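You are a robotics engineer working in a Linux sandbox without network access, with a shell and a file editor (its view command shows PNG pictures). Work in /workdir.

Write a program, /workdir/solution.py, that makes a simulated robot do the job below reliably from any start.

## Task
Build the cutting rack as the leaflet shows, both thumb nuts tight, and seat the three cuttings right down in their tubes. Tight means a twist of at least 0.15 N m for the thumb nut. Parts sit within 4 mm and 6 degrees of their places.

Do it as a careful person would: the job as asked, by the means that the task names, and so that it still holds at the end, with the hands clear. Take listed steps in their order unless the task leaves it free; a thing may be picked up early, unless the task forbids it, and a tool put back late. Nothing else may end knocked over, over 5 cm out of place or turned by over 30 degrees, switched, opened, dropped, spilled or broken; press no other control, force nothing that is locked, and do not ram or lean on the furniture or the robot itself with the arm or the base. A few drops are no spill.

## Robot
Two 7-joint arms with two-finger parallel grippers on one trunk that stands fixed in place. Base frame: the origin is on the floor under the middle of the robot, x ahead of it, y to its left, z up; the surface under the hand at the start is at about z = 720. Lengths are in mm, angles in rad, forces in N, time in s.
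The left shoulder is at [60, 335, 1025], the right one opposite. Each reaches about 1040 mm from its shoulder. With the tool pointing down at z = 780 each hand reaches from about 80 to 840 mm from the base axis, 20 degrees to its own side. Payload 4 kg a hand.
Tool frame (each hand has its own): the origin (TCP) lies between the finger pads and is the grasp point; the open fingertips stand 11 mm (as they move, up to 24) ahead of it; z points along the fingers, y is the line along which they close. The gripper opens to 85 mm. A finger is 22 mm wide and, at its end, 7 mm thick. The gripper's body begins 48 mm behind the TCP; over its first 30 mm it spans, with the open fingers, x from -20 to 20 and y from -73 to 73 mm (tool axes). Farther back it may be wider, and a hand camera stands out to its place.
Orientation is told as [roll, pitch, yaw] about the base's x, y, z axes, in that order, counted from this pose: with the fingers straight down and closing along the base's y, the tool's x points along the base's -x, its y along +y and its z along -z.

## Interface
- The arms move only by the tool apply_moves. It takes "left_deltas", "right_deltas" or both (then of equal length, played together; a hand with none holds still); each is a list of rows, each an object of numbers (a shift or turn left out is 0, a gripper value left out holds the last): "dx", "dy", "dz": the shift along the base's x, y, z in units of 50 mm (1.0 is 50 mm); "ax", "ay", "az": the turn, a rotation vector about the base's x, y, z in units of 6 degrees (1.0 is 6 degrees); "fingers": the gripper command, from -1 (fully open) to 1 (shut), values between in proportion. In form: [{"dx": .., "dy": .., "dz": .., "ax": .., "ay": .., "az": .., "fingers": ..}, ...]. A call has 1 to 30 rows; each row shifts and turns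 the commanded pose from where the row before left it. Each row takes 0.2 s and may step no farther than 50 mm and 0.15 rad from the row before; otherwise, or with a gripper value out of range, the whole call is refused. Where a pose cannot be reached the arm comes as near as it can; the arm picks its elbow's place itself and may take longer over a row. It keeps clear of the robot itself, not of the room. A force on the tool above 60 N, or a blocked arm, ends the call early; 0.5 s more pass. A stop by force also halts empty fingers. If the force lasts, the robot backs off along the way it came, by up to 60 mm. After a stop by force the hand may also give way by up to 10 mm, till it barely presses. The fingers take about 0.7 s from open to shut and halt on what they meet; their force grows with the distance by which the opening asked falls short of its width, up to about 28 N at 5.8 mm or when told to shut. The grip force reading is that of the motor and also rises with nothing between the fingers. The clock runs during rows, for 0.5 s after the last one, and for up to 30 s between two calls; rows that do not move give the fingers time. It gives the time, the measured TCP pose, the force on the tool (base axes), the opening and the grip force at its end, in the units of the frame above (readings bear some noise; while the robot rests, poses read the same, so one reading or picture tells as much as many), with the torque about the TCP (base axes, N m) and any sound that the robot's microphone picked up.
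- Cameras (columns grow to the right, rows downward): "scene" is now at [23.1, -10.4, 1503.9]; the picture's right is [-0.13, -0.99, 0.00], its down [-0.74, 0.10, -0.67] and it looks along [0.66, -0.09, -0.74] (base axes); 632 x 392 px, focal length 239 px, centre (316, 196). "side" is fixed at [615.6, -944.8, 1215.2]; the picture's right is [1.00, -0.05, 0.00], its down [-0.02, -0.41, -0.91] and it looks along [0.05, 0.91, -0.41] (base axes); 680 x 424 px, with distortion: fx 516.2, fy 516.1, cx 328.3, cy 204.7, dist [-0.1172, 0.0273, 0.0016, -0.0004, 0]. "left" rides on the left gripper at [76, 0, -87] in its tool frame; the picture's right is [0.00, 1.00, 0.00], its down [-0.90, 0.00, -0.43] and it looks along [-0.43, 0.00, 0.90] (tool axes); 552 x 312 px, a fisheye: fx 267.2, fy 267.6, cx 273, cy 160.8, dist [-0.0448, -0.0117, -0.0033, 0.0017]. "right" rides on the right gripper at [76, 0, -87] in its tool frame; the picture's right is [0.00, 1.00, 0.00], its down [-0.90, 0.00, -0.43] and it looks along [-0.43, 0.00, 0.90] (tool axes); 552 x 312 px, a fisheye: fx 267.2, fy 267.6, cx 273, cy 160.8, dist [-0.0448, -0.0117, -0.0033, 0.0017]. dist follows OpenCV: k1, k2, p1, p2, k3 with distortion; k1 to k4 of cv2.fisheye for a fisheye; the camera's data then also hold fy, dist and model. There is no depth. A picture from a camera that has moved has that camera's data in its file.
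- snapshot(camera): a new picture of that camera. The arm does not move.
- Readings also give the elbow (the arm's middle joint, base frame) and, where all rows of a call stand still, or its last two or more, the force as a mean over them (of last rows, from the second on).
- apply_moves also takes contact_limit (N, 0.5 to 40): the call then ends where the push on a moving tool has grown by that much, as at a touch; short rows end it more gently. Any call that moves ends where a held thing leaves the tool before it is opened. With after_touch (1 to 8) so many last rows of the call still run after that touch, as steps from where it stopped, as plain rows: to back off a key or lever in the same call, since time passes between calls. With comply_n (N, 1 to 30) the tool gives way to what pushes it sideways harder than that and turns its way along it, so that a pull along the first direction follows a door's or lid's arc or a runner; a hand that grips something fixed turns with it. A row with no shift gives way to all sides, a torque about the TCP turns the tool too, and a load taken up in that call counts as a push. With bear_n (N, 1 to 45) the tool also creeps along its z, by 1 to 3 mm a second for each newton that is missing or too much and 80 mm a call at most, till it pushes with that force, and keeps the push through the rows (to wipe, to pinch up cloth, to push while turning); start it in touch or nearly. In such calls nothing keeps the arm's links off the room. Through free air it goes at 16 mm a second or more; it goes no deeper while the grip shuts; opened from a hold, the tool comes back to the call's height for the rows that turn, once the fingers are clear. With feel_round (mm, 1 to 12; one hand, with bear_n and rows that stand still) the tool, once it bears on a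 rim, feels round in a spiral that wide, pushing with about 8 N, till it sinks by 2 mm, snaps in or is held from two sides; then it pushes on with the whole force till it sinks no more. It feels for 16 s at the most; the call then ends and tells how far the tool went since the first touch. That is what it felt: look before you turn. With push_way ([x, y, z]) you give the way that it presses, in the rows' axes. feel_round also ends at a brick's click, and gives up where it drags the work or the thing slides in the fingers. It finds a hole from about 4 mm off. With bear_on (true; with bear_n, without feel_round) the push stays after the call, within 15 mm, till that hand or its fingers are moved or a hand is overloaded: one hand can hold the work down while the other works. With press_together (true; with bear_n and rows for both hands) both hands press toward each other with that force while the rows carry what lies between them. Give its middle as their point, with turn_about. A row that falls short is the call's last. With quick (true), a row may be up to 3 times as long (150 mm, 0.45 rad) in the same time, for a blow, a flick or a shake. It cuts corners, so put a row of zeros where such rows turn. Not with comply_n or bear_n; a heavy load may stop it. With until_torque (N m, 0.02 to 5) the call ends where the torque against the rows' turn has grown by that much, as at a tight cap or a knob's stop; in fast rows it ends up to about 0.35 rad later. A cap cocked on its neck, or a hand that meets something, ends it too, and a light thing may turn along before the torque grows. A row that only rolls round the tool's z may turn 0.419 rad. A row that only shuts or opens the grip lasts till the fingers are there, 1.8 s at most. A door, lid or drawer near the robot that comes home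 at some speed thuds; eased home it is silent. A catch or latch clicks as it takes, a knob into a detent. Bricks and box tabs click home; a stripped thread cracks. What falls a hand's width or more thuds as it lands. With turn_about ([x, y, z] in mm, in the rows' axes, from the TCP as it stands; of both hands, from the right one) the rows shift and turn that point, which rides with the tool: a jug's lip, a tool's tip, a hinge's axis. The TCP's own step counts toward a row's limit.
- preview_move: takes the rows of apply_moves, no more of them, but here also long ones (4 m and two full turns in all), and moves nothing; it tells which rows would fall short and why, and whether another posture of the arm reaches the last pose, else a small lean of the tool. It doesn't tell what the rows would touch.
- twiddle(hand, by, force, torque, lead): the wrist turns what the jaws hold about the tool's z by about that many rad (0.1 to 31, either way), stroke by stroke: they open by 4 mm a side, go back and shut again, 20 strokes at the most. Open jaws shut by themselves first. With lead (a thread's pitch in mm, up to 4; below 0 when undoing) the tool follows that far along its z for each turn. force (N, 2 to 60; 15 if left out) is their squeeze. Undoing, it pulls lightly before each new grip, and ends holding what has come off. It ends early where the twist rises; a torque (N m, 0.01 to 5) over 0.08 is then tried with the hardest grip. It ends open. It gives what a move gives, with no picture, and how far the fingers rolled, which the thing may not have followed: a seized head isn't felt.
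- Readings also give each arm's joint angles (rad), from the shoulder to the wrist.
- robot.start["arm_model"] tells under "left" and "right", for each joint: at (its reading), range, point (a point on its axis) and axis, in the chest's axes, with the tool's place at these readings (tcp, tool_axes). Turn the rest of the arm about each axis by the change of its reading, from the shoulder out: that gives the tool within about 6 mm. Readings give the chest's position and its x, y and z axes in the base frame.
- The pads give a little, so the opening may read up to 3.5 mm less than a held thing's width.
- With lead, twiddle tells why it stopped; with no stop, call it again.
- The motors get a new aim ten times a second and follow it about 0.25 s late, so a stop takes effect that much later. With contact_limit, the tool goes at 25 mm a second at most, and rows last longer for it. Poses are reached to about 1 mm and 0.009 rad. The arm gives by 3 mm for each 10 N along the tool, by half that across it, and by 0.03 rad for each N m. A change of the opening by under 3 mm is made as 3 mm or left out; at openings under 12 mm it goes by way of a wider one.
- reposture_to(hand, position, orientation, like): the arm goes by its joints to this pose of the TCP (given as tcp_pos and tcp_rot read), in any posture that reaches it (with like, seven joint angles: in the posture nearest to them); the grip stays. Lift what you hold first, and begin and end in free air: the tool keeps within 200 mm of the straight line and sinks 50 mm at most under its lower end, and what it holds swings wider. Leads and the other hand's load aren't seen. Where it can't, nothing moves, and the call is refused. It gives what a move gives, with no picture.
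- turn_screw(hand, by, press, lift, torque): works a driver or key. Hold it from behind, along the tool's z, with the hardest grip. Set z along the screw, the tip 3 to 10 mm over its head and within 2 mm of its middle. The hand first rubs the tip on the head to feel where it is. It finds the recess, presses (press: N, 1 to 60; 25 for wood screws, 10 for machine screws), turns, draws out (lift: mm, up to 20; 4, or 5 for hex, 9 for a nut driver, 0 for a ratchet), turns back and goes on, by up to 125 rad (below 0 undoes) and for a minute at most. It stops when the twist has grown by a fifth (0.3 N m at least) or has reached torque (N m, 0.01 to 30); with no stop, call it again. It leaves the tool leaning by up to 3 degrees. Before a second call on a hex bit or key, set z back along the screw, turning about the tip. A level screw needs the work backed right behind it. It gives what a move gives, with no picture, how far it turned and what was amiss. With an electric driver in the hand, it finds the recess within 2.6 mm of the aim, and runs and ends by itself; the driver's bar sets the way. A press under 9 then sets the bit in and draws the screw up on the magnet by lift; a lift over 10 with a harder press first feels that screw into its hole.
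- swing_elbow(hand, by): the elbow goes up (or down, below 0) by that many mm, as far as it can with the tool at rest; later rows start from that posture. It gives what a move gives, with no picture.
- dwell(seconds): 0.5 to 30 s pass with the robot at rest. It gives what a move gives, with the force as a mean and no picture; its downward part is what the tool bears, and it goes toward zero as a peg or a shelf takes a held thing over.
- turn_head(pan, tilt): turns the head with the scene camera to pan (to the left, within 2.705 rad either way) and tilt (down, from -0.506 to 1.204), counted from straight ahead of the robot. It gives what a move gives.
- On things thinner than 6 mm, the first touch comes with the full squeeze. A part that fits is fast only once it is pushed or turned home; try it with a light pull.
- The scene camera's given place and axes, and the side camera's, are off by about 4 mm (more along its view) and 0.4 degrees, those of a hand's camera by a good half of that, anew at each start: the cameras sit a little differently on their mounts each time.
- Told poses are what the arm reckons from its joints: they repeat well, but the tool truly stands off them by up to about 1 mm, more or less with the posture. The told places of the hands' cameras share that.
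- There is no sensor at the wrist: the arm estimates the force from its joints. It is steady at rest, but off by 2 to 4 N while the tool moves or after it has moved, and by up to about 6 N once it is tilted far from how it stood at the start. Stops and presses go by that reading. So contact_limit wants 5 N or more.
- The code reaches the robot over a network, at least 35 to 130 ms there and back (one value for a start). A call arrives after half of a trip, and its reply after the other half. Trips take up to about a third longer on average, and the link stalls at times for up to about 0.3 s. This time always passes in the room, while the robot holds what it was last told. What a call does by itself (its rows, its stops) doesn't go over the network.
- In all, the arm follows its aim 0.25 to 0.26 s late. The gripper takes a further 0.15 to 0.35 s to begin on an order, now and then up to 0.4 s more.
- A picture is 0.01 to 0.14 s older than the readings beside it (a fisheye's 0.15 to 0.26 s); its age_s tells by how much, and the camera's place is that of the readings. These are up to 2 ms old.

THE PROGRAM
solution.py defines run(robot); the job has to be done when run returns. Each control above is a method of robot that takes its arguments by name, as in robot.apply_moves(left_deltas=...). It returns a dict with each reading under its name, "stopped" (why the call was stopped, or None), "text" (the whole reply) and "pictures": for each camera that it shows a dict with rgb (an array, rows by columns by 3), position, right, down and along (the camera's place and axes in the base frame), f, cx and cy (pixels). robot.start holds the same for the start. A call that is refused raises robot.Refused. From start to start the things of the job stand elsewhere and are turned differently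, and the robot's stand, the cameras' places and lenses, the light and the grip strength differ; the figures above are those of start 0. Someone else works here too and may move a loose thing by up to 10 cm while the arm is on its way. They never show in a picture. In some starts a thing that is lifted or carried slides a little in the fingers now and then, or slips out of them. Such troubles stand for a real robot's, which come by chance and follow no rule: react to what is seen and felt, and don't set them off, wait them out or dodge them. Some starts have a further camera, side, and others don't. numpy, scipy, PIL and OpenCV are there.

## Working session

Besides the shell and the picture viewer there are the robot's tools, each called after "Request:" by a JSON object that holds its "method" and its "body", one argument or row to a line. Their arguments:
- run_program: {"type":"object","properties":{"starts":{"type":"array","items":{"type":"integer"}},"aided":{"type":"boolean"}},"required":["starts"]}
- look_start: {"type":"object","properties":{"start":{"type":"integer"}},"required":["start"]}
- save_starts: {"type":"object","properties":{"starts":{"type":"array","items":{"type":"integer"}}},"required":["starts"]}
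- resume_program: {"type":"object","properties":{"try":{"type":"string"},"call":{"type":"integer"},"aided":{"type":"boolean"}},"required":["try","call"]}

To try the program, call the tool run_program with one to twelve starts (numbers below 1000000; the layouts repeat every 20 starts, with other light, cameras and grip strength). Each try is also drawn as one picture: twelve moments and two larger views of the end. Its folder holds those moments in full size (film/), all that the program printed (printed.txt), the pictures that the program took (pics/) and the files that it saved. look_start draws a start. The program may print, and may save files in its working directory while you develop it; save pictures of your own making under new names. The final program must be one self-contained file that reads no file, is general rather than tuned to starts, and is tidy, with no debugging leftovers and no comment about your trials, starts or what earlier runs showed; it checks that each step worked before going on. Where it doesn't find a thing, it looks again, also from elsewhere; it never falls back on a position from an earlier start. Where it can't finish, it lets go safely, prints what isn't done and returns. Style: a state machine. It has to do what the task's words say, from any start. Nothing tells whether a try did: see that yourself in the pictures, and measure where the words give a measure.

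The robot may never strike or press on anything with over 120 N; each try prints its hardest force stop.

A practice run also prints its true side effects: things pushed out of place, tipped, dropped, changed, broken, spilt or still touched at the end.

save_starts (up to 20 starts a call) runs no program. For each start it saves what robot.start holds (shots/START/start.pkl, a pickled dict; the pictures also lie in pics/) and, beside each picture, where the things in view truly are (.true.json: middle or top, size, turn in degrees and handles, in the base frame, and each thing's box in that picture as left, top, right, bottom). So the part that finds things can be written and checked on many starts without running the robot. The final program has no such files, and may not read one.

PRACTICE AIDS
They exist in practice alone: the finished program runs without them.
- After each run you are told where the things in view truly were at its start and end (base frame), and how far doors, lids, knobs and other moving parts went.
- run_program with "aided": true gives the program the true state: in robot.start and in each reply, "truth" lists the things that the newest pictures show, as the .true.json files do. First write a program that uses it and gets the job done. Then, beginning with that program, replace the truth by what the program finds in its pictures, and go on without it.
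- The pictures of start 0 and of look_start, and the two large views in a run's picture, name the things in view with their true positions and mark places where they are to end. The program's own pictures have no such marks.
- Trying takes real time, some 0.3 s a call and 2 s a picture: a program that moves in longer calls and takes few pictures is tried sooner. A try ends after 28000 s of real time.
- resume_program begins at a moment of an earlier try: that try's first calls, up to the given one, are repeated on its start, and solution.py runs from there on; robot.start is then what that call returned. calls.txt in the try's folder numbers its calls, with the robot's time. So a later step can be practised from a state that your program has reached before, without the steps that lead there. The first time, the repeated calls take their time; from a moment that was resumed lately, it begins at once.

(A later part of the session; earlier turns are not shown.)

```bash
cd /workdir && wc -l src/*.py && cat src/a_geometry.py src/b_kit.py
```

```text
  232 src/a_geometry.py
  259 src/b_kit.py
  340 src/c_vision.py
  204 src/d_hands.py
  141 src/e_planning.py
  133 src/f_scene.py
  501 src/g_job.py
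  116 src/z_dev.py
 1926 total
"""Builds the cutting rack: uprights, rail, thumb nuts, tubes, cuttings.

Every thing is found by fitting the edges of a solid model of it to the hand
cameras' pictures. A state machine takes each part through find, pick, align,
insert, fasten and verify, and goes back to finding it when a check fails.
Lengths are in mm, angles in rad, forces in N; poses are 4 x 4 matrices.
"""
from collections import Counter, namedtuple
from functools import lru_cache
from itertools import product

import cv2
import numpy as np
from scipy import ndimage
from scipy.spatial import ConvexHull
from scipy.spatial.transform import Rotation

X, Y, Z = np.eye(3)


# ------------------------------------------------------------------ geometry

def shift(x=0.0, y=0.0, z=0.0):
    pose = np.eye(4)
    pose[:3, 3] = x, y, z
    return pose


def turn(rotvec, about=(0.0, 0.0, 0.0)):
    pose = np.eye(4)
    pose[:3, :3] = Rotation.from_rotvec(np.array(rotvec, float)).as_matrix()
    pose[:3, 3] = about - pose[:3, :3] @ about
    return pose


def placed(pose, position):
    """The same orientation at another position."""
    moved = pose.copy()
    moved[:3, 3] = position
    return moved


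def inverse(pose):
    back = np.eye(4)
    back[:3, :3] = pose[:3, :3].T
    back[:3, 3] = -pose[:3, 3] @ pose[:3, :3]
    return back


def apply(pose, points):
    return np.asarray(points, float) @ pose[:3, :3].T + pose[:3, 3]


def apply_each(poses, points):
    return points @ np.swapaxes(poses[..., :3, :3], -1, -2) + poses[..., None, :3, 3]


def norm(vectors):
    return np.linalg.norm(vectors, axis=-1)


def unit(vectors):
    return vectors / np.maximum(norm(vectors), 1e-9)[..., None]


def rotation_between(start, end):
    return Rotation.from_matrix(end[:3, :3] @ start[:3, :3].T).as_rotvec()


def swing(start, end):
    """The shortest rotation vector that takes one direction to another."""
    axis = np.cross(start, end)
    return unit(axis) * np.arctan2(norm(axis), start @ end)


def tilt_of(pose):
    return float(np.arccos(np.clip(pose[2, 2], -1, 1)))


def heading(pose):
    return float(np.arctan2(pose[1, 0], pose[0, 0]))


def nearest_angle(angle, reference):
    """The angle, give or take full turns, that lies nearest to the reference."""
    return reference + (angle - reference + np.pi) % (2 * np.pi) - np.pi


def lattice(spans, steps):
    """The points of a regular grid about the origin."""
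    axes = [np.arange(-(span // step), span // step + 1) * step for span, step in zip(spans, steps)]
    return np.stack(np.meshgrid(*axes), -1).reshape(-1, len(axes))


def spread_out(points, count):
    """So many of the points, each as far as can be from those before it."""
    chosen = points[:1]
    while len(chosen) < count:
        chosen = np.r_[chosen, [points[norm(points[:, None] - chosen).min(1).argmax()]]]
    return chosen


def circle(radius, x=0.0, y=0.0, z=0.0, sides=24):
    angle = (np.arange(sides) + 0.5) * 2 * np.pi / sides
    return np.c_[x + radius * np.cos(angle), y + radius * np.sin(angle), np.full(sides, z)]


def rectangle(half_x, half_y, x=0.0, y=0.0, z=0.0):
    return np.array([[1, 1, 0], [-1, 1, 0], [-1, -1, 0], [1, -1, 0]]) * [half_x, half_y, 0] + [x, y, z]


def box(half_x, half_y, low, high, x=0.0, y=0.0):
    return np.r_[rectangle(half_x, half_y, x, y, low), rectangle(half_x, half_y, x, y, high)]


def lathe(*profile, sides=24):
    """The corners of a turned body, from (radius, height) pairs."""
    return np.concatenate([circle(radius, z=z, sides=sides) for radius, z in profile])


class Solid:
    """The convex hull of some corners, with its face planes and its edges."""

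    def __init__(self, corners):
        self.corners = corners = np.asarray(corners, float)
        hull = ConvexHull(corners)
        planes = hull.equations
        self.planes = planes[np.unique(np.round(planes, 4) + 0.0, axis=0, return_index=True)[1]]
        self.centre = corners.mean(0)
        self.radius = norm(corners - self.centre).max()
        self.edges = [(*corners[np.delete(triangle, k)], planes[i, :3], planes[j, :3])
                      for i, triangle in enumerate(hull.simplices)
                      for k, j in enumerate(hull.neighbors[i])
                      if i < j and planes[i, :3] @ planes[j, :3] < 0.9999]

    def distance(self, points):
        """A lower bound of the points' distance; negative inside."""
        return (points @ self.planes[:, :3].T + self.planes[:, 3]).max(-1)

    def hides(self, eye, points, margin):
        """Which sight lines pass through the solid grown by the margin."""
        height = self.planes[:, :3] @ eye + self.planes[:, 3] - margin
        rate = (points - eye) @ self.planes[:, :3].T
        crossing = -height / np.where(np.abs(rate) < 1e-9, 1e-9, rate)
        enter = np.where(rate < -1e-9, crossing, 0.0).max(1)
        leave = np.where(rate < -1e-9, 1.0, crossing).min(1)
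        return enter < np.minimum(leave, 1.0)


class Model:
    """A thing's shape: solids whose edges show, rims of holes, and vague bulk.

    A rim is a polygon that runs anticlockwise when seen from outside. Bulk
    hides what is behind it and is in the way, but has no edges to go by.
    """

    def __init__(self, solids=(), rims=(), bulk=(), spacing=2.0):
        self.shape = list(solids), list(rims), list(bulk)
        shown = [Solid(corners) for corners in solids]
        self.solids = shown + [Solid(corners) for corners in bulk]
        self.corners = np.concatenate([solid.corners for solid in self.solids])
        self.low, self.high = self.corners.min(0), self.corners.max(0)
        self.centre = (self.low + self.high) / 2
        self.radius = norm(self.corners - self.centre).max()
        rows = [np.zeros((0, 13))]
        for solid in shown:
            samples = self.sample(solid.edges, spacing)
            for other in shown:
                if other is not solid:
                    samples = samples[other.distance(samples[:, :3]) > 0.05]
            rows.append(samples)
        for rim in rims:
            outward = unit(np.cross(rim[1] - rim[0], rim[2] - rim[1]))
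            sides = zip(rim, np.roll(rim, -1, 0))
            rows.append(self.sample([(a, b, outward, outward) for a, b in sides], spacing))
        rows = np.concatenate(rows)
        self.points, self.tangents, self.faces_a, self.faces_b = np.split(rows[:, :12], 4, 1)
        self.lengths = rows[:, 12]
        bend = (self.faces_a * self.faces_b).sum(1)
        self.crease = (bend < 0.75) | (bend > 0.9999)

    @staticmethod
    def sample(edges, spacing):
        rows = []
        for a, b, face_a, face_b in edges:
            count = max(1, round(norm(b - a) / spacing))
            share = (np.arange(count)[:, None] + 0.5) / count
            common = np.r_[unit(b - a), face_a, face_b, norm(b - a) / count]
            rows.append(np.c_[a + share * (b - a), np.tile(common, (count, 1))])
        return np.concatenate(rows)

    @classmethod
    def joined(cls, members):
        """One rigid model from (model, pose) pairs."""
        return cls(*([apply(pose, corners) for model, pose in members for corners in model.shape[k]]
                     for k in range(3)))

    def cloud(self, pose):
        """Points that outline the model's volume at a pose."""
        return apply(pose, np.r_[self.corners, self.points[::3]])

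    def distance(self, points):
        return np.min([solid.distance(points) for solid in self.solids], 0)

    def hides(self, eye, points, margin):
        hidden = np.zeros(len(points), bool)
        sight = points - eye
        for solid in self.solids:
            share = np.clip(sight @ (solid.centre - eye) / (sight * sight).sum(1), 0, 1)
            close = norm(eye + share[:, None] * sight - solid.centre) < solid.radius + 2 * abs(margin)
            if close.any():
                hidden[close] |= solid.hides(eye, points[close], margin)
        return hidden

    def edges_seen_from(self, eye):
        """The edge samples that the eye sees as outline or crease."""
        sight = eye - self.points
        front_a = (sight * self.faces_a).sum(1) > 0
        front_b = (sight * self.faces_b).sum(1) > 0
        index = np.flatnonzero((front_a != front_b) | (front_a & self.crease))
        return index[~self.hides(eye, self.points[index], -0.1)]


class Vessel(Model):
    """A model with an open top, through which the rim of its floor shows."""

    def edges_seen_from(self, eye):
        floor = np.flatnonzero(self.distance(self.points) < -1)
        rim = self.points[floor]
        depth = self.high[2] - rim[0, 2]
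        at_mouth = rim + (eye - rim) * depth / max(eye[2] - rim[0, 2], depth)
        return np.r_[super().edges_seen_from(eye), floor[norm(at_mouth[:, :2]) < norm(rim[0, :2]) - 0.7]]


# --------------------------------------------------------------- the gripper

FULL_OPENING = 85.0
PLAYS = (28, 20, 14, 9)  # how much wider than a part the fingers open, as room allows
DOWN = np.diag([-1.0, 1.0, -1.0, 1.0])  # the tool pointing down, closing along y


def fingertip(opening):
    """How far the fingertips stand ahead of the TCP."""
    return float(np.interp(opening, [14, 24, 42, 55, 70, 85], [24.3, 23.9, 22, 19.6, 16, 11]))


def pad_outline(opening, y):
    edge = [(11, -37.4), (11, -3.2), (8.1, 0), (-8.1, 0), (-11, -3.2), (-11, -37.4)]
    return np.array([(x, y, fingertip(opening) + z) for x, z in edge])


def pad_marks(opening):
    """The outlines of the pads and of their pale side strips."""
    rims = []
    for side in (-1, 1):
        strip = [(1.7, -37.4), (6.6, -37.4), (6.6, -3.2), (1.7, -3.2)]
        rims.append(pad_outline(opening, side * opening / 2)[::side])
        rims.append(np.array([(11, side * (opening / 2 + y), fingertip(opening) + z) for y, z in strip])[::side])
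    return Model(rims=rims, bulk=[box(10, 10, -70, -60)], spacing=1.5)


def finger_solids(opening):
    inner, tip = opening / 2, fingertip(opening)
    solids = []
    for side in (-1, 1):
        solids.append(np.r_[pad_outline(opening, side * inner), pad_outline(opening, side * (inner + 7))])
        solids.append(box(8, 3, tip - 40, tip - 11, y=side * (inner + 10)))
        solids.append(np.r_[box(15, 11, tip - 50, tip - 38, y=side * (inner + 13)),
                            rectangle(20, 29, y=side * 44, z=-62)])
    return solids


@lru_cache(None)
def finger_shade(opening):
    """What the fingers cover in their own camera's picture, with a margin."""
    pads = [box(12, 4.6, fingertip(opening) - 38, fingertip(opening) + 0.8, y=side * (opening / 2 + 3.5))
            for side in (-1, 1)]
    return Model(bulk=finger_solids(opening) + pads)


HAND_BODY = Model([box(20, 73, -78, -48), lathe((43, -78), (47, -310), sides=16), box(28, 50, -115, -78, x=68)],
                  spacing=8)


@lru_cache(None)
def hand_cloud(opening):
    """Points that outline the hand and wrist, in the tool frame."""
    fingers = Model(finger_solids(opening), spacing=5)
    return np.r_[fingers.corners, fingers.points, HAND_BODY.points]


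# ------------------------------------------------------------------- the kit

TABLE_HEIGHT = 720.0
BOARD_THICKNESS = 12.0
BASE_THICKNESS = 20.0
MORTISES = (-90.0, 90.0)
POCKETS = (46.0, 0.0, -46.0)  # from left to right
THREAD_PITCH = 1.0
NUT_TRAVEL = 6.0  # from resting on the stud to touching the rail
TIGHT = 0.15  # N m

# Means and deviations of log(red / green), log(blue / green) and log(green), relative to the lit board.
COLOURS = {
    "board": ((-0.02, 0.01, -0.55), (0.06, 0.06, 0.5)),
    "bleached board": ((-0.22, 0.14, -0.18), (0.13, 0.09, 0.15)),
    "table": ((0.18, -0.09, -0.95), (0.07, 0.07, 0.33)),
    "dark wood": ((0.38, 0.12, -1.8), (0.14, 0.16, 0.65)),
    "oak": ((0.6, -0.43, -2.2), (0.14, 0.17, 0.6)),
    "lit oak": ((0.32, -0.3, -0.75), (0.08, 0.13, 0.25)),
    "brass": ((0.18, -0.85, -1.2), (0.16, 0.26, 0.75)),
    "glint": ((-0.38, 0.6, 0.05), (0.15, 0.25, 0.27)),
    "glass": ((-0.36, 0.13, -1.15), (0.14, 0.16, 0.38)),
    "lit glass": ((-0.58, 0.36, -0.68), (0.1, 0.12, 0.25)),
    "green leaf": ((-0.72, -1.0, -1.3), (0.13, 0.32, 0.75)),
    "green collar": ((-1.33, -1.2, -1.95), (0.24, 0.28, 0.5)),
    "pink leaf": ((0.53, 0.59, -1.85), (0.19, 0.16, 0.75)),
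    "pink collar": ((1.28, 1.14, -2.65), (0.2, 0.2, 0.5)),
    "yellow leaf": ((-0.18, -1.3, -1.3), (0.14, 0.45, 0.75)),
    "yellow collar": ((0.12, -1.92, -1.4), (0.11, 0.4, 0.55)),
}

# The same two ratios for the cuttings as the leaflet prints them, relative to its paper.
INKS = {"green": (-0.8, -1.6), "pink": (1.6, 0.55), "yellow": (0.55, -2.05)}

Grasp = namedtuple("Grasp", "pose width cost")


def grasps(point, closing, width, leans, depths, best_lean=0.0, cost=0.0, way=-Z):
    """Tool poses in a part's frame that close on a point of it.

    A lean turns the tool from the given way about the closing direction; a
    depth is how far the fingertips pass the point, the first being the best.
    """
    found = []
    for lean in leans:
        forward = apply(turn(closing * lean), way)
        for side in (1, -1):
            for rank, depth in enumerate(depths):
                pose = shift(*(point + (depth - fingertip(width)) * forward))
                pose[:3, :3] = np.c_[np.cross(side * closing, forward), side * closing, forward]
                found.append(Grasp(pose, width, cost + 0.3 * rank + 0.5 * (abs(lean) - best_lean) ** 2))
    return found


class Kind:
    """One sort of part.

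    turns: how many turns about its z leave it the same.
    holder, stand: what it is supplied in, and the height of its origin there.
    rests, props: the orientations in which it lies firm, and others in which it may land.
    holds, rescues: the grasps with which it is fitted, and others that only serve to move it.
    slack: how much wider than the grasp the shut fingers may stand at the first try.
    entry: how far above its seat it first meets the rack.
    aside: how far it has to be held off its seat to let the camera see the rack.
    push: the force with which it is pressed home.
    snag: stopped higher than this above its seat, it is felt into place.
    tolerance: how far from its seat it may seem to be: sideways, upward and in angle.
    leeway, leeway_held: the most that a fit may doubt a guessed pose, where a picture tells little.
    gains: the weights of brightness and of colour in finding its edges.
    least_support: the share of its edges that has to be found to count as seen.
    """

    def __init__(self, name, model, colours, turns, stand, holder=None, rests=(), props=(), holds=(), rescues=(),
                 slack=4.0, entry=0.0, aside=0.0, push=15.0, snag=2.0, tolerance=(6, 3, 0.1), leeway=np.inf,
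                 leeway_held=np.inf, gains=(1, 1), least_support=0.4):
        self.name, self.model, self.colours, self.turns = name, model, colours, turns
        self.stand, self.holder, self.slack, self.entry, self.aside = stand, holder, slack, entry, aside
        self.push, self.snag, self.tolerance = push, snag, tolerance
        self.leeway, self.leeway_held, self.gains, self.least_support = leeway, leeway_held, gains, least_support
        self.round = turns > 2
        self.rests, self.props = ([shift(z=-apply(turn(tilt), model.corners)[:, 2].min()) @ turn(tilt) for tilt in tilts]
                                  for tilts in (rests, props))
        self.holds, self.rescues = (list(filter(self.leaves_room, options)) for options in (holds, rescues))
        trials = np.random.default_rng(0).uniform(model.low, model.high, (4000, 3))
        depths = -model.distance(trials)
        self.inside = spread_out(trials[depths > 1.5], 40)
        self.skin = spread_out(np.r_[model.corners, trials[abs(depths) < 0.5]], 160)
        half = (model.high - model.low) / 2
        self.swings = [1, 1, 0.1 if self.round else 1] / np.sqrt(half @ half - half ** 2)  # rad per mm at its ends

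    def leaves_room(self, grasp):
        """Whether the open hand keeps off the part itself."""
        hand = hand_cloud(round(min(grasp.width + PLAYS[-1], FULL_OPENING)))
        return (self.model.distance(apply(grasp.pose, HAND_BODY.points)).min() > 4
                and self.model.distance(apply(grasp.pose, hand)).min() > -1)


FAN = np.arange(-1.6, 1.61, 0.1)  # leans from one side over the top to the other
SIDEWAYS = np.r_[-2.2:-0.9:0.2, 1.0:2.3:0.2]

BASE = Kind(
    "base",
    Model([box(40, 112, -BASE_THICKNESS, 0)],
          [rectangle(17.25, 7.5, y=y) for y in MORTISES] + [circle(12.9, y=y) for y in POCKETS],
          [cleat for x in (-1, 1) for y in (-1, 1)
           for cleat in (box(4, 14, -20, -12.5, 44.5 * x, 106.5 * y), box(14, 4, -20, -12.5, 34.5 * x, 116.5 * y))]),
    ["dark wood"], turns=2, stand=BASE_THICKNESS,
    holder=Model(bulk=[box(160, 390, -BOARD_THICKNESS, 0, x=10)]))

UPRIGHT = Kind(
    "upright",
    Model([box(17, 7, -14, 0), np.r_[box(32.3, 7, 0, 10.3), rectangle(21.2, 7, z=58)],
           lathe((2.85, 58), (2.85, 77), sides=16)]),
    ["oak", "lit oak"], turns=2, stand=14.0,
    holder=Model([box(23.5, 13.5, 0, 12)]),
    rests=[np.pi / 2 * X], props=[0 * Z, 0.8 * X, 1.8 * Y],
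    holds=(grasps(39 * Z, Y, 14, FAN, [12.5], best_lean=0.5)
           + grasps(16 * Z, X, 64, FAN, [8, 5], best_lean=0.8, cost=1)),
    rescues=(grasps(-13 * Z, X, 34, SIDEWAYS, [5, 3], best_lean=1.6)
             + grasps(52 * Z, X, 50, SIDEWAYS, [5, 3], best_lean=1.6)
             + grasps(71 * Z, X, 5.7, np.r_[FAN[::2], SIDEWAYS], [5, 3], best_lean=1.6, cost=1)
             + [grasp for x in (-15, 15) for way in (Y, -Y)
                for grasp in grasps(22 * Z + x * X, Z, 72, [-0.3, 0, 0.3], [5, 3], cost=0.5, way=way)]),
    entry=14.0)

RAIL = Kind(
    "rail",
    Model([box(21, 106.3, 0, 10)],
          [circle(radius, y=y, z=z)[::way] for z, way in ((10, 1), (0, -1))
           for radius, places in ((13, POCKETS), (3.75, MORTISES)) for y in places]),
    ["dark wood"], turns=2, stand=12.0,
    holder=Model([box(23, 5, 0, 12, y=y) for y in (-68, 68)]),
    rests=[0 * Z], props=[0.37 * X, 0.7 * Y, np.pi / 2 * Y],
    holds=([Grasp(turn(cant * Y, 5 * Z) @ grasp.pose, 42.5, grasp.cost + 100 * cant ** 4)
            for cant in (-0.3, -0.22, -0.11, 0, 0.11, 0.22, 0.3) for y in (-23, 0, 23)
            for grasp in grasps(5 * Z + y * Y, X, 42.5, FAN[10:-10], [9, 7, 5, 3.5], cost=abs(y) / 200)]
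           + [grasp for way in (X, -X) for y in (-23, 23)
              for grasp in grasps(5 * Z + y * Y - 21 * way, Z, 10, FAN[10:-10:2], [22, 16], cost=2, way=way)]),
    rescues=[grasp for y in (-90, -60, 60, 90)
             for grasp in grasps(5 * Z + y * Y, X, 42.5, FAN[8:-8:2], [7, 3.5], cost=abs(y) / 100)],
    entry=19.0, aside=75.0, snag=np.inf)

NUT = Kind(
    "thumb nut",
    Model([lathe((6.8, 0), (6.8, 5), sides=16), lathe((11, 5), (12.2, 5.25), (12.2, 13.5), (11.3, 15))],
          [circle(3.3, z=15, sides=12), circle(3.3, sides=12)[::-1]]),
    ["brass", "glint"], turns=24, stand=0.0,
    rests=[0 * Z, np.pi / 2 * Y], props=[0.8 * Y, np.pi * Y],
    holds=grasps(10 * Z, Y, 24, np.r_[-3.1:-0.15:0.1, -0.15:0.16:0.05, 0.2:3.15:0.1], [6.5, 4]),
    rescues=grasps(6 * Z, Y, 24, np.r_[-3.1:-1.9:0.1, 2:3.15:0.1], [5, 3.5], best_lean=2.4),
    entry=3.0, aside=35.0, snag=-np.inf, tolerance=(7, 10, np.pi),
    leeway=(9, 9, 0.8, 0.015, 0.015, 0.05), leeway_held=(9, 9, 0.8, 0.015, 0.015, 0.015))

TUBE = Kind(
    "tube",
    Vessel([lathe((10.5, 0), (12, 1.5), (12, 92))], [circle(10.2, z=92), circle(10.3, z=2)]),
    ["glass", "lit glass"], turns=24, stand=0.0,
    holder=Model([box(18.5, 18.5, 0, 22)]),
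    rests=[np.pi / 2 * Y], props=[0 * Z, 0.35 * Y, 0.9 * Y],
    holds=grasps(87 * Z, Y, 24, FAN, [8, 5, 3], best_lean=0.3),
    rescues=[grasp for z in (20, 45, 70) for grasp in grasps(z * Z, Y, 24, SIDEWAYS, [6, 3], best_lean=1.6)],
    entry=73.0, push=18.0, snag=30.0, leeway=(9, 9, 9, 0.012, 0.012, 0.05), gains=(0.5, 2), least_support=0.25)
MOUTH = circle(11.1, z=92, sides=48)  # the pale ring at a tube's open end
END_FOR_END = turn(np.pi * X, 46 * Z)


def cutting(colour):
    return Kind(
        colour + " cutting",
        Model([lathe((12.65, 0), (12.65, 13)), lathe((9, 0), (8, -10), sides=16), lathe((1.9, -10), (1.9, -36), sides=12)],
              bulk=[lathe((3, 13.5), (17, 27), (17, 40), (8, 47), sides=8), lathe((1, -36.5), (3, -44), sides=8)]),
        [colour + " leaf", colour + " collar"], turns=24, stand=47.0,
        holder=Model([box(16, 16, 0, 47)]),
        rests=[1.44 * Y], props=[0.9 * Y, 1.9 * Y],
        holds=grasps(13 * Z, Y, 25, [1.52, 1.57], [6.5], best_lean=1.55),
        rescues=grasps(6 * Z, Y, 25, SIDEWAYS, [6, 3], best_lean=1.6),
        slack=0.5, entry=46.0, push=9.0, snag=3.0, gains=(0.6, 1))


CUTTINGS = {colour: cutting(colour) for colour in INKS}
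SUPPLY = {UPRIGHT: 2, RAIL: 1, NUT: 2, TUBE: 3, **dict.fromkeys(CUTTINGS.values(), 1)}

Step = namedtuple("Step", "name kind seat")  # the seat is a position in the base's frame


def rack_after(steps):
    """The base with the parts of these steps, as one thing to look for."""
    members = [(BASE.model, np.eye(4))] + [(step.kind.model, shift(*step.seat)) for step in steps]
    colours = {colour for step in steps for colour in step.kind.colours}
    return Kind("rack", Model.joined(members), colours | {*BASE.colours}, turns=2, stand=BASE.stand)


def assembly_steps(colours):
    """The leaflet's steps, given the cuttings' colours from left to right."""
    ends, places = list(zip(("right", "left"), MORTISES)), list(zip(("left", "middle", "right"), POCKETS))
    return ([Step(f"{end} upright", UPRIGHT, (0, y, 0)) for end, y in ends]
            + [Step("rail", RAIL, (0, 0, 58))]
            + [Step(f"{end} thumb nut", NUT, (0, y, 68)) for end, y in ends]
            + [Step(f"{place} tube", TUBE, (0, y, -5)) for place, y in places]
            + [Step(f"{colour} cutting", CUTTINGS[colour], (0, y, 87)) for colour, y in zip(colours, POCKETS)])
```

```bash
cd /workdir && cat src/d_hands.py src/e_planning.py
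```

```text
# --------------------------------------------------------------------- hands

WRIST = 309.5  # from the TCP back to the middle of the wrist
LEAST_REACH, REACH = 300.0, 728.0  # from the shoulder to the middle of the wrist
LOW_ELBOW = 960.0  # below this height the arm may meet the furniture round the table
LANE = 530.0  # and so may a low wrist that is farther than this to either side

# Where the left hand waits, the right one's pose being mirrored: place, forward lean, yaw and joint angles.
Station = namedtuple("Station", "place lean yaw joints")
PARKED = Station((450, 390, 1000), 0.0, 2.6, (-0.7, 0.5, -0.9, 1.6, 0.4, 1.3, 0.0))
LEVEL = Station((700, 230, 1000), 1.5, np.pi, (0.3, 0.8, 0.0, 2.2, 0.0, -1.45, 0.0))  # the wrist bent upward


class Setback(Exception):
    """A check has failed."""


def tool_pose(position, lean, yaw):
    """The tool pointing down, turned about the vertical, then leaned by a rotation vector."""
    return shift(*position) @ turn(lean) @ turn(yaw * Z) @ DOWN


def yaw_of(tool):
    return np.arctan2(-tool[..., 1, 0] - tool[..., 0, 1], tool[..., 1, 1] - tool[..., 0, 0])


def station_for(tool):
    return LEVEL if tool[2, 2] > -0.3 else PARKED


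def rows_through(poses, stride, spin=0.145):
    """The rows of apply_moves that lead from the first pose through the others."""
    rows = []
    for start, end in zip(poses, poses[1:]):
        step, rotation = (end - start)[:3, 3], rotation_between(start, end)
        count = int(max(norm(step) / stride, norm(rotation) / spin)) + 1
        values = np.r_[step / 50, rotation / np.radians(6)] / count
        rows += [dict(zip(("dx", "dy", "dz", "ax", "ay", "az"), map(float, values))) for _ in range(count)]
    return rows


class Hand:
    """One arm with its gripper and its camera."""

    def __init__(self, robot, name):
        self.robot, self.name = robot, name
        self.side = 1 if name == "left" else -1
        self.middle_yaw = 2.6 * self.side  # here the last joint is in the middle of its range
        self.shoulder = np.array([60, 330 * self.side, 0]) + robot.start["chest position"]
        self.ruled_out = []  # poses that the arm has failed to reach, or to grip in
        self.take_readings(robot.start)
        self.told_mount = inverse(self.pose) @ camera_pose(robot.start["pictures"][name])
        self.mount, self.mount_support = self.told_mount, 0.0

    def take_readings(self, reply):
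        self.pose = shift(*reply[self.name + "_tcp_pos"])
        self.pose[:3, :3] = Rotation.from_euler("xyz", reply[self.name + "_tcp_rot"]).as_matrix() @ DOWN[:3, :3]
        self.opening = reply[self.name + "_gripper_width"]
        self.holding = self.opening > 1.5 and reply[self.name + "_grip_force"] > 12
        self.joints = np.array(reply[self.name + "_joint angles"])
        self.torque = np.array(reply[self.name + "_torque"])
        self.elbow_height = reply[self.name + "_elbow"][2]

    def call(self, control, **arguments):
        try:
            reply = getattr(self.robot, control)(**arguments)
        except self.robot.Refused as refusal:
            raise Setback(f"the robot refused {control}: {refusal}")
        self.take_readings(reply)
        return reply

    def play(self, rows, **options):
        """Plays rows; tells why they were stopped, if they were."""
        was_holding = self.holding
        stopped = self.call("apply_moves", **{self.name + "_deltas": rows}, **options)["stopped"]
        if was_holding and not self.holding and "fingers" not in rows[0]:
            raise Setback("the part slipped out of the fingers")
        return stopped

    def follow(self, poses, stride, batch=30, **options):
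        """Plays the rows through some poses; between batches it raises a low elbow, or stops if that goes on sinking."""
        rows, before = rows_through([self.pose, *poses], stride) + [{}], self.elbow_height
        for first in range(0, len(rows), batch):
            if first and self.elbow_height < LOW_ELBOW:
                self.call("swing_elbow", hand=self.name, by=LOW_ELBOW + 40 - self.elbow_height)
                if self.elbow_height < min(before - 10, LOW_ELBOW + 20):
                    return "the elbow sinks too low"
            before = self.elbow_height
            stopped = self.play(rows[first:first + batch], **options)
            if stopped:
                return stopped
        return None

    def move(self, poses, stride=40.0, exact=True):
        """Moves through free air, with a second go at the last pose if the first one misses it."""
        low = min(apply(pose, -WRIST * Z)[2] for pose in poses) < LOW_ELBOW
        for path in (poses, poses[-1:]):
            stopped = self.follow(path, stride, batch=5 if low else 30)
            miss, skew = norm((self.pose - poses[-1])[:3, 3]), norm(rotation_between(self.pose, poses[-1]))
            if not stopped and (miss < 6 and skew < 0.05 or not exact):
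                return
            if stopped or miss > 25 or skew > 0.2:
                break
        self.ruled_out.append(poses[-1])
        raise Setback(stopped or "the arm fell short")

    def creep(self, *poses, force=7.0):
        """Moves slowly through the poses until the tool meets that force."""
        self.follow(poses, 3.0, contact_limit=force)

    def feel_down(self):
        """Presses down lightly and circles until the held part sinks in."""
        self.play([{}, {}], bear_n=8, feel_round=3, push_way=[0, 0, -1])

    def wipe(self, way):
        """Drags the fingertips along under a light push."""
        self.play(rows_through([self.pose, shift(*way) @ self.pose], 4.0), bear_n=7)

    def tighten(self, tool):
        """Makes slow clockwise strokes with the hardest grip; tells the greatest twist that they met.

        The twist is what letting go takes off the wrist. The strokes differ in length, as the pads hold better
        on some of a nut's facets, and end once two of them were clearly tight or all of them loose.
        """
        opening, twists = self.opening, [0.0]
        for stroke in range(30):
            self.set_fingers(0)
            end = self.pose @ turn((0.5 + 0.15 * stroke % 0.4) * Z)
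            self.play(rows_through([self.pose, end], 5.0, spin=0.04))
            strained = self.torque
            self.set_fingers(opening)
            twists = sorted(twists + [(self.torque - strained) @ tool[:3, 2]])
            self.move([tool], 5)
            if twists[-2] > 1.4 * TIGHT or stroke > 6 and twists[-2] < 0.6 * TIGHT:
                break
        return twists[-1]

    def set_fingers(self, opening):
        if abs(opening - self.opening) > 2:
            self.play([{"fingers": float(np.clip(1 - 2 * opening / FULL_OPENING, -1, 1))}])

    def pose_at(self, station):
        return tool_pose(np.multiply(station.place, [1, self.side, 1]), -station.lean * Y, station.yaw * self.side)

    def is_at(self, station):
        return norm((self.pose - self.pose_at(station))[:3, 3]) < 5

    def reposture(self, station):
        """Goes by the joints to a station, which also undoes any drift of the arm's posture."""
        pose = self.pose_at(station)
        angles = Rotation.from_matrix((pose @ DOWN)[:3, :3]).as_euler("xyz")
        self.call("reposture_to", hand=self.name, position=pose[:3, 3].tolist(),
                  orientation=angles.tolist(), like=list(station.joints))

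    def look(self):
        picture = self.robot.snapshot(camera=self.name)["pictures"][self.name]
        if self.mount_support < 0.8 and self.opening > FULL_OPENING - 2:
            mount, support = true_mount(picture, self.told_mount, self.opening)
            if support > max(self.mount_support, 0.5):
                self.mount, self.mount_support = mount, support
        return View(picture, self.pose @ self.mount, [(finger_shade(round(self.opening)), self.pose)])

    def glide(self, goals, stride=25.0):
        """Poses from here through the goals, turning the way that keeps the last joint in its range."""
        nears = [self.middle_yaw - self.side * self.joints[6]] + [self.middle_yaw] * len(goals)
        stops = [np.r_[pose[:3, 3], swing(-Z, pose[:3, 2]), nearest_angle(yaw_of(pose), near)]
                 for pose, near in zip([self.pose, *goals], nears)]
        poses = []
        for start, end in zip(stops, stops[1:]):
            change = end - start
            count = int(max(norm(change[:3]), 175 * (norm(change[3:6]) + abs(change[6]))) / stride) + 1
            poses += [tool_pose(values[:3], values[3:6], values[6]) for values in np.linspace(start, end, count + 1)]
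        return poses

    def within_reach(self, pose):
        """The pose, moved level to or from the shoulder if it is too far or too near for the arm."""
        arm = pose[:3, 3] - WRIST * pose[:3, 2] - self.shoulder
        limits = np.sqrt(np.maximum(np.square([LEAST_REACH - 10, REACH + 2]) - arm[2] ** 2, 0))
        return shift(*(np.clip(norm(arm[:2]), *limits) - norm(arm[:2])) * unit(arm[:2])) @ pose

    def reaches(self, *goals):
        """Asks the robot whether the arm gets through these poses."""
        rows = rows_through([self.within_reach(pose) for pose in self.glide(goals, stride=100)], 200, spin=1)
        return "every row is in reach" in self.robot.preview_move(**{self.name + "_deltas": rows})["text"]

    def strain(self, tools):
        """How awkward each tool pose is for the arm and its camera; infinite where it is out of the question."""
        position, forward = tools[..., :3, 3], tools[..., :3, 2]
        wrist = position - WRIST * forward
        stretch, off_centre = norm(wrist - self.shoulder), np.abs(wrist[..., 1]) * (wrist[..., 2] < LOW_ELBOW - 60)
        outward = unit((position - self.shoulder) * [1, 1, 0])
        ahead, aside = (forward * outward).sum(-1), np.cross(outward, forward)[..., 2]
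        twist = np.abs(nearest_angle(yaw_of(tools) - self.middle_yaw, 0))
        sight = tools[..., 2, :3] @ unit(15 * Z - self.told_mount[:3, 3])
        cost = (np.abs(stretch - np.clip(stretch, 330, 690)) / 100 + np.maximum(off_centre + 80 - LANE, 0) / 100
                + np.maximum(-self.side * position[..., 1] - 200, 0) / 300
                + 3 * np.minimum(ahead, 0) ** 2 + aside ** 2 + 0.05 * twist ** 2 + (1 + sight))
        possible = ((LEAST_REACH < stretch) & (stretch < REACH) & (off_centre < LANE)
                    & (ahead > -0.6) & (forward[..., 2] < 0.3) & (twist < 2.7))
        for pose in self.ruled_out:
            possible &= (norm(position - pose[:3, 3]) > 60) | ((tools[..., :3, :3] * pose[:3, :3]).sum((-1, -2)) < 2.94)
        return np.where(possible, cost, np.inf)


# ------------------------------------------------------------------ planning

STANDOFF = 45.0  # how far back along the tool the hand stops to look
TRAVEL_MARGIN = 12

Plan = namedtuple("Plan", "cost hand grasp start goal pick place")


def clearances(points, obstacles):
    """How near each point comes to the table or to one of the (model, pose) pairs, up to 20 mm."""
    least = np.minimum(points[..., 2] - TABLE_HEIGHT, 20.0)
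    for model, pose in obstacles:
        local = apply(inverse(pose), points)
        close = ((local > model.low - 20) & (local < model.high + 20)).all(-1)
        if close.any():
            least[close] = np.minimum(least[close], model.distance(local[close]))
    return least


def room_at(tool, width, play, obstacles):
    """The hand's clearance while it comes to a part open and rises with it shut."""
    opened = apply(tool, hand_cloud(round(min(width + play, FULL_OPENING))))
    shut = apply(tool, hand_cloud(round(width)))
    swept = [opened - back * tool[:3, 2] for back in (0, STANDOFF / 2, STANDOFF)] + [shut + up * Z for up in (1, 20, 45)]
    return clearances(np.concatenate(swept), obstacles).min()


def roomy_opening(tool, width, obstacles):
    """The widest opening that keeps the fingers as clear as they can be."""
    rooms = [room_at(tool, width, play, obstacles) for play in PLAYS]
    return min(FULL_OPENING, width + next(play for play, room in zip(PLAYS, rooms) if room >= min(5, rooms[-1])))


def stances(hand, kind, pose, holds, obstacles):
    """Tool poses for each grasp and each like turn of a part, and their strains; infinite where plainly blocked."""
    alike = np.array([pose @ turn(2 * np.pi * k / kind.turns * Z) for k in range(kind.turns)])
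    tools = alike @ np.array([grasp.pose for grasp in holds])[:, None]
    strain = np.maximum(hand.strain(tools), hand.strain(shift(z=kind.entry + 5) @ tools))
    lowest = (tools[..., 2, :3] @ HAND_BODY.corners.T).min(-1) + tools[..., 2, 3]
    strain[lowest < TABLE_HEIGHT + BOARD_THICKNESS] = np.inf
    openings = [grasp.width + PLAYS[-1] for grasp in holds]
    tips = np.array([rectangle(8, opening / 2 + 6, z=fingertip(opening)) for opening in openings])
    possible = np.isfinite(strain)
    blocked = clearances(apply_each(tools, tips[:, None])[possible], obstacles).min(-1) < 0.5
    strain[possible] += np.where(blocked, np.inf, 0)
    return tools, strain


def best_stance(tools, strains, width, obstacles):
    """The least costly of some tool poses that has room, as (cost, pose)."""
    best = np.inf, None
    for k in np.argsort(strains):
        if strains[k] >= best[0]:
            break
        room = room_at(tools[k], width, PLAYS[-1], obstacles)
        cost = strains[k] + 0.3 * max(3 - room, 0)
        if room > 0.5 and cost < best[0]:
            best = cost, tools[k]
    return best


def plan_transfer(hands, kind, holds, start, goal, obstacles):
    """The best hand and grasp to take a part from one pose to another, or None."""
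    options = []
    for hand in hands:
        ends = [stances(hand, kind, pose, holds, obstacles) for pose in (start, goal)]
        for k, grasp in enumerate(holds):
            bound = grasp.cost + sum(strains[k].min() for _, strains in ends)
            options.append((bound, hand, grasp, [(tools[k], strains[k]) for tools, strains in ends]))
    best = Plan(np.inf, *[None] * 6)
    for bound, hand, grasp, ends in sorted(options, key=lambda option: option[0]):
        if bound >= best.cost:
            break
        pick_cost, pick = best_stance(*ends[0], grasp.width, obstacles)
        if pick is not None:
            place_cost, place = best_stance(*ends[1], grasp.width, obstacles)
            if grasp.cost + pick_cost + place_cost < best.cost:
                best = Plan(grasp.cost + pick_cost + place_cost, hand, grasp, start, goal, pick, place)
    return best if best.hand else None


def layings(kind, spots, obstacles):
    """Poses in which a part lies clear on one of some spots, those with its top toward the robot first."""
    for spot, angle, rest in product(spots, (0, 0.8, -0.8, 1.6, -1.6, np.pi), kind.rests):
        facing = turn((np.pi + angle - np.arctan2(rest[1, 2], rest[0, 2])) * Z) @ rest
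        pose = shift(*spot - apply(facing, kind.model.centre) * [1, 1, 0]) @ facing
        if clearances(apply(pose, kind.skin), obstacles[1:]).min() > 10:
            yield pose


def plan_laying(hands, kind, start, spots, seat, obstacles):
    """A transfer that lays a part on a free spot, from where it can go to its seat, or None."""
    for goal in layings(kind, spots, obstacles):
        plan = plan_transfer(hands, kind, kind.holds + kind.rescues, start, goal, obstacles)
        if plan and plan_transfer(hands, kind, kind.holds, goal, seat, obstacles):
            return plan
    return None


def plan_nudge(hands, kind, pose, spot, obstacles):
    """A hand, a pose for its shut fingertips on top of a part, and a way to drag it into the open; or None."""
    skin, centre = apply(pose, kind.skin), apply(pose, kind.model.centre)
    way = max(circle(35, sides=16), key=lambda way: 0.03 * way @ unit(spot - centre) + sum(
        np.sort(clearances(skin + share * way, obstacles[1:]))[:20].mean() for share in (0.3, 1)))
    top = [*centre[:2], skin[norm((skin - centre)[:, :2]) < 15, 2].max()]
    tools = np.array([tool_pose(top, lean, yaw) @ shift(z=-fingertip(0))
                      for lean in lattice((0.6, 0.6, 0), (0.2, 0.2, 1)) for yaw in np.arange(8) * np.pi / 4])
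    options = [(*best_stance(tools, hand.strain(tools) + 1 + tools[:, 2, 2], 0, obstacles), hand) for hand in hands]
    _, tool, hand = min(options, key=lambda option: option[0])
    return None if tool is None else (hand, tool, way)


def plan_turning(hands, point):
    """A hand and its pose for turning a nut at a point, leaning just enough to keep the elbow bent."""
    for lean, hand in product(np.arange(0, 0.3, 0.005), hands):
        outward = unit((point - hand.shoulder) * [1, 1, 0])
        tool = tool_pose(point, lean * np.cross(outward, Z), np.pi) @ shift(z=-18.5)
        if np.isfinite(hand.strain(shift(*8 * outward) @ tool)):
            return hand, tool
    raise Setback("the nut is out of reach")


def least_lifts(hand, poses, load, obstacles):
    """How far each tool pose has to be raised for the hand and its load, points in its frame, to clear everything."""
    cloud = np.r_[hand_cloud(round(hand.opening)), load]
    heights = ndimage.maximum_filter(terrain(obstacles), 2 * TRAVEL_MARGIN + 1) + TRAVEL_MARGIN
    lifts = np.zeros(len(poses))
    for _ in range(3):
        raised = np.array([hand.within_reach(shift(z=lift) @ pose) for pose, lift in zip(poses, lifts)])
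        lifts += np.maximum(-height_above(heights, apply_each(raised, cloud)), 0)
    return lifts


def route(hand, goal, load, obstacles):
    """Poses from the hand to the goal that rise over whatever is in the way."""
    poses = hand.glide([goal])
    lifts = ndimage.maximum_filter1d(least_lifts(hand, poses, load, obstacles), 3)
    lifts = np.minimum(np.maximum.accumulate(lifts), np.maximum.accumulate(lifts[::-1])[::-1])
    return [hand.within_reach(shift(z=lift) @ pose) for pose, lift in zip(poses + [goal], [*lifts, 0])]
```

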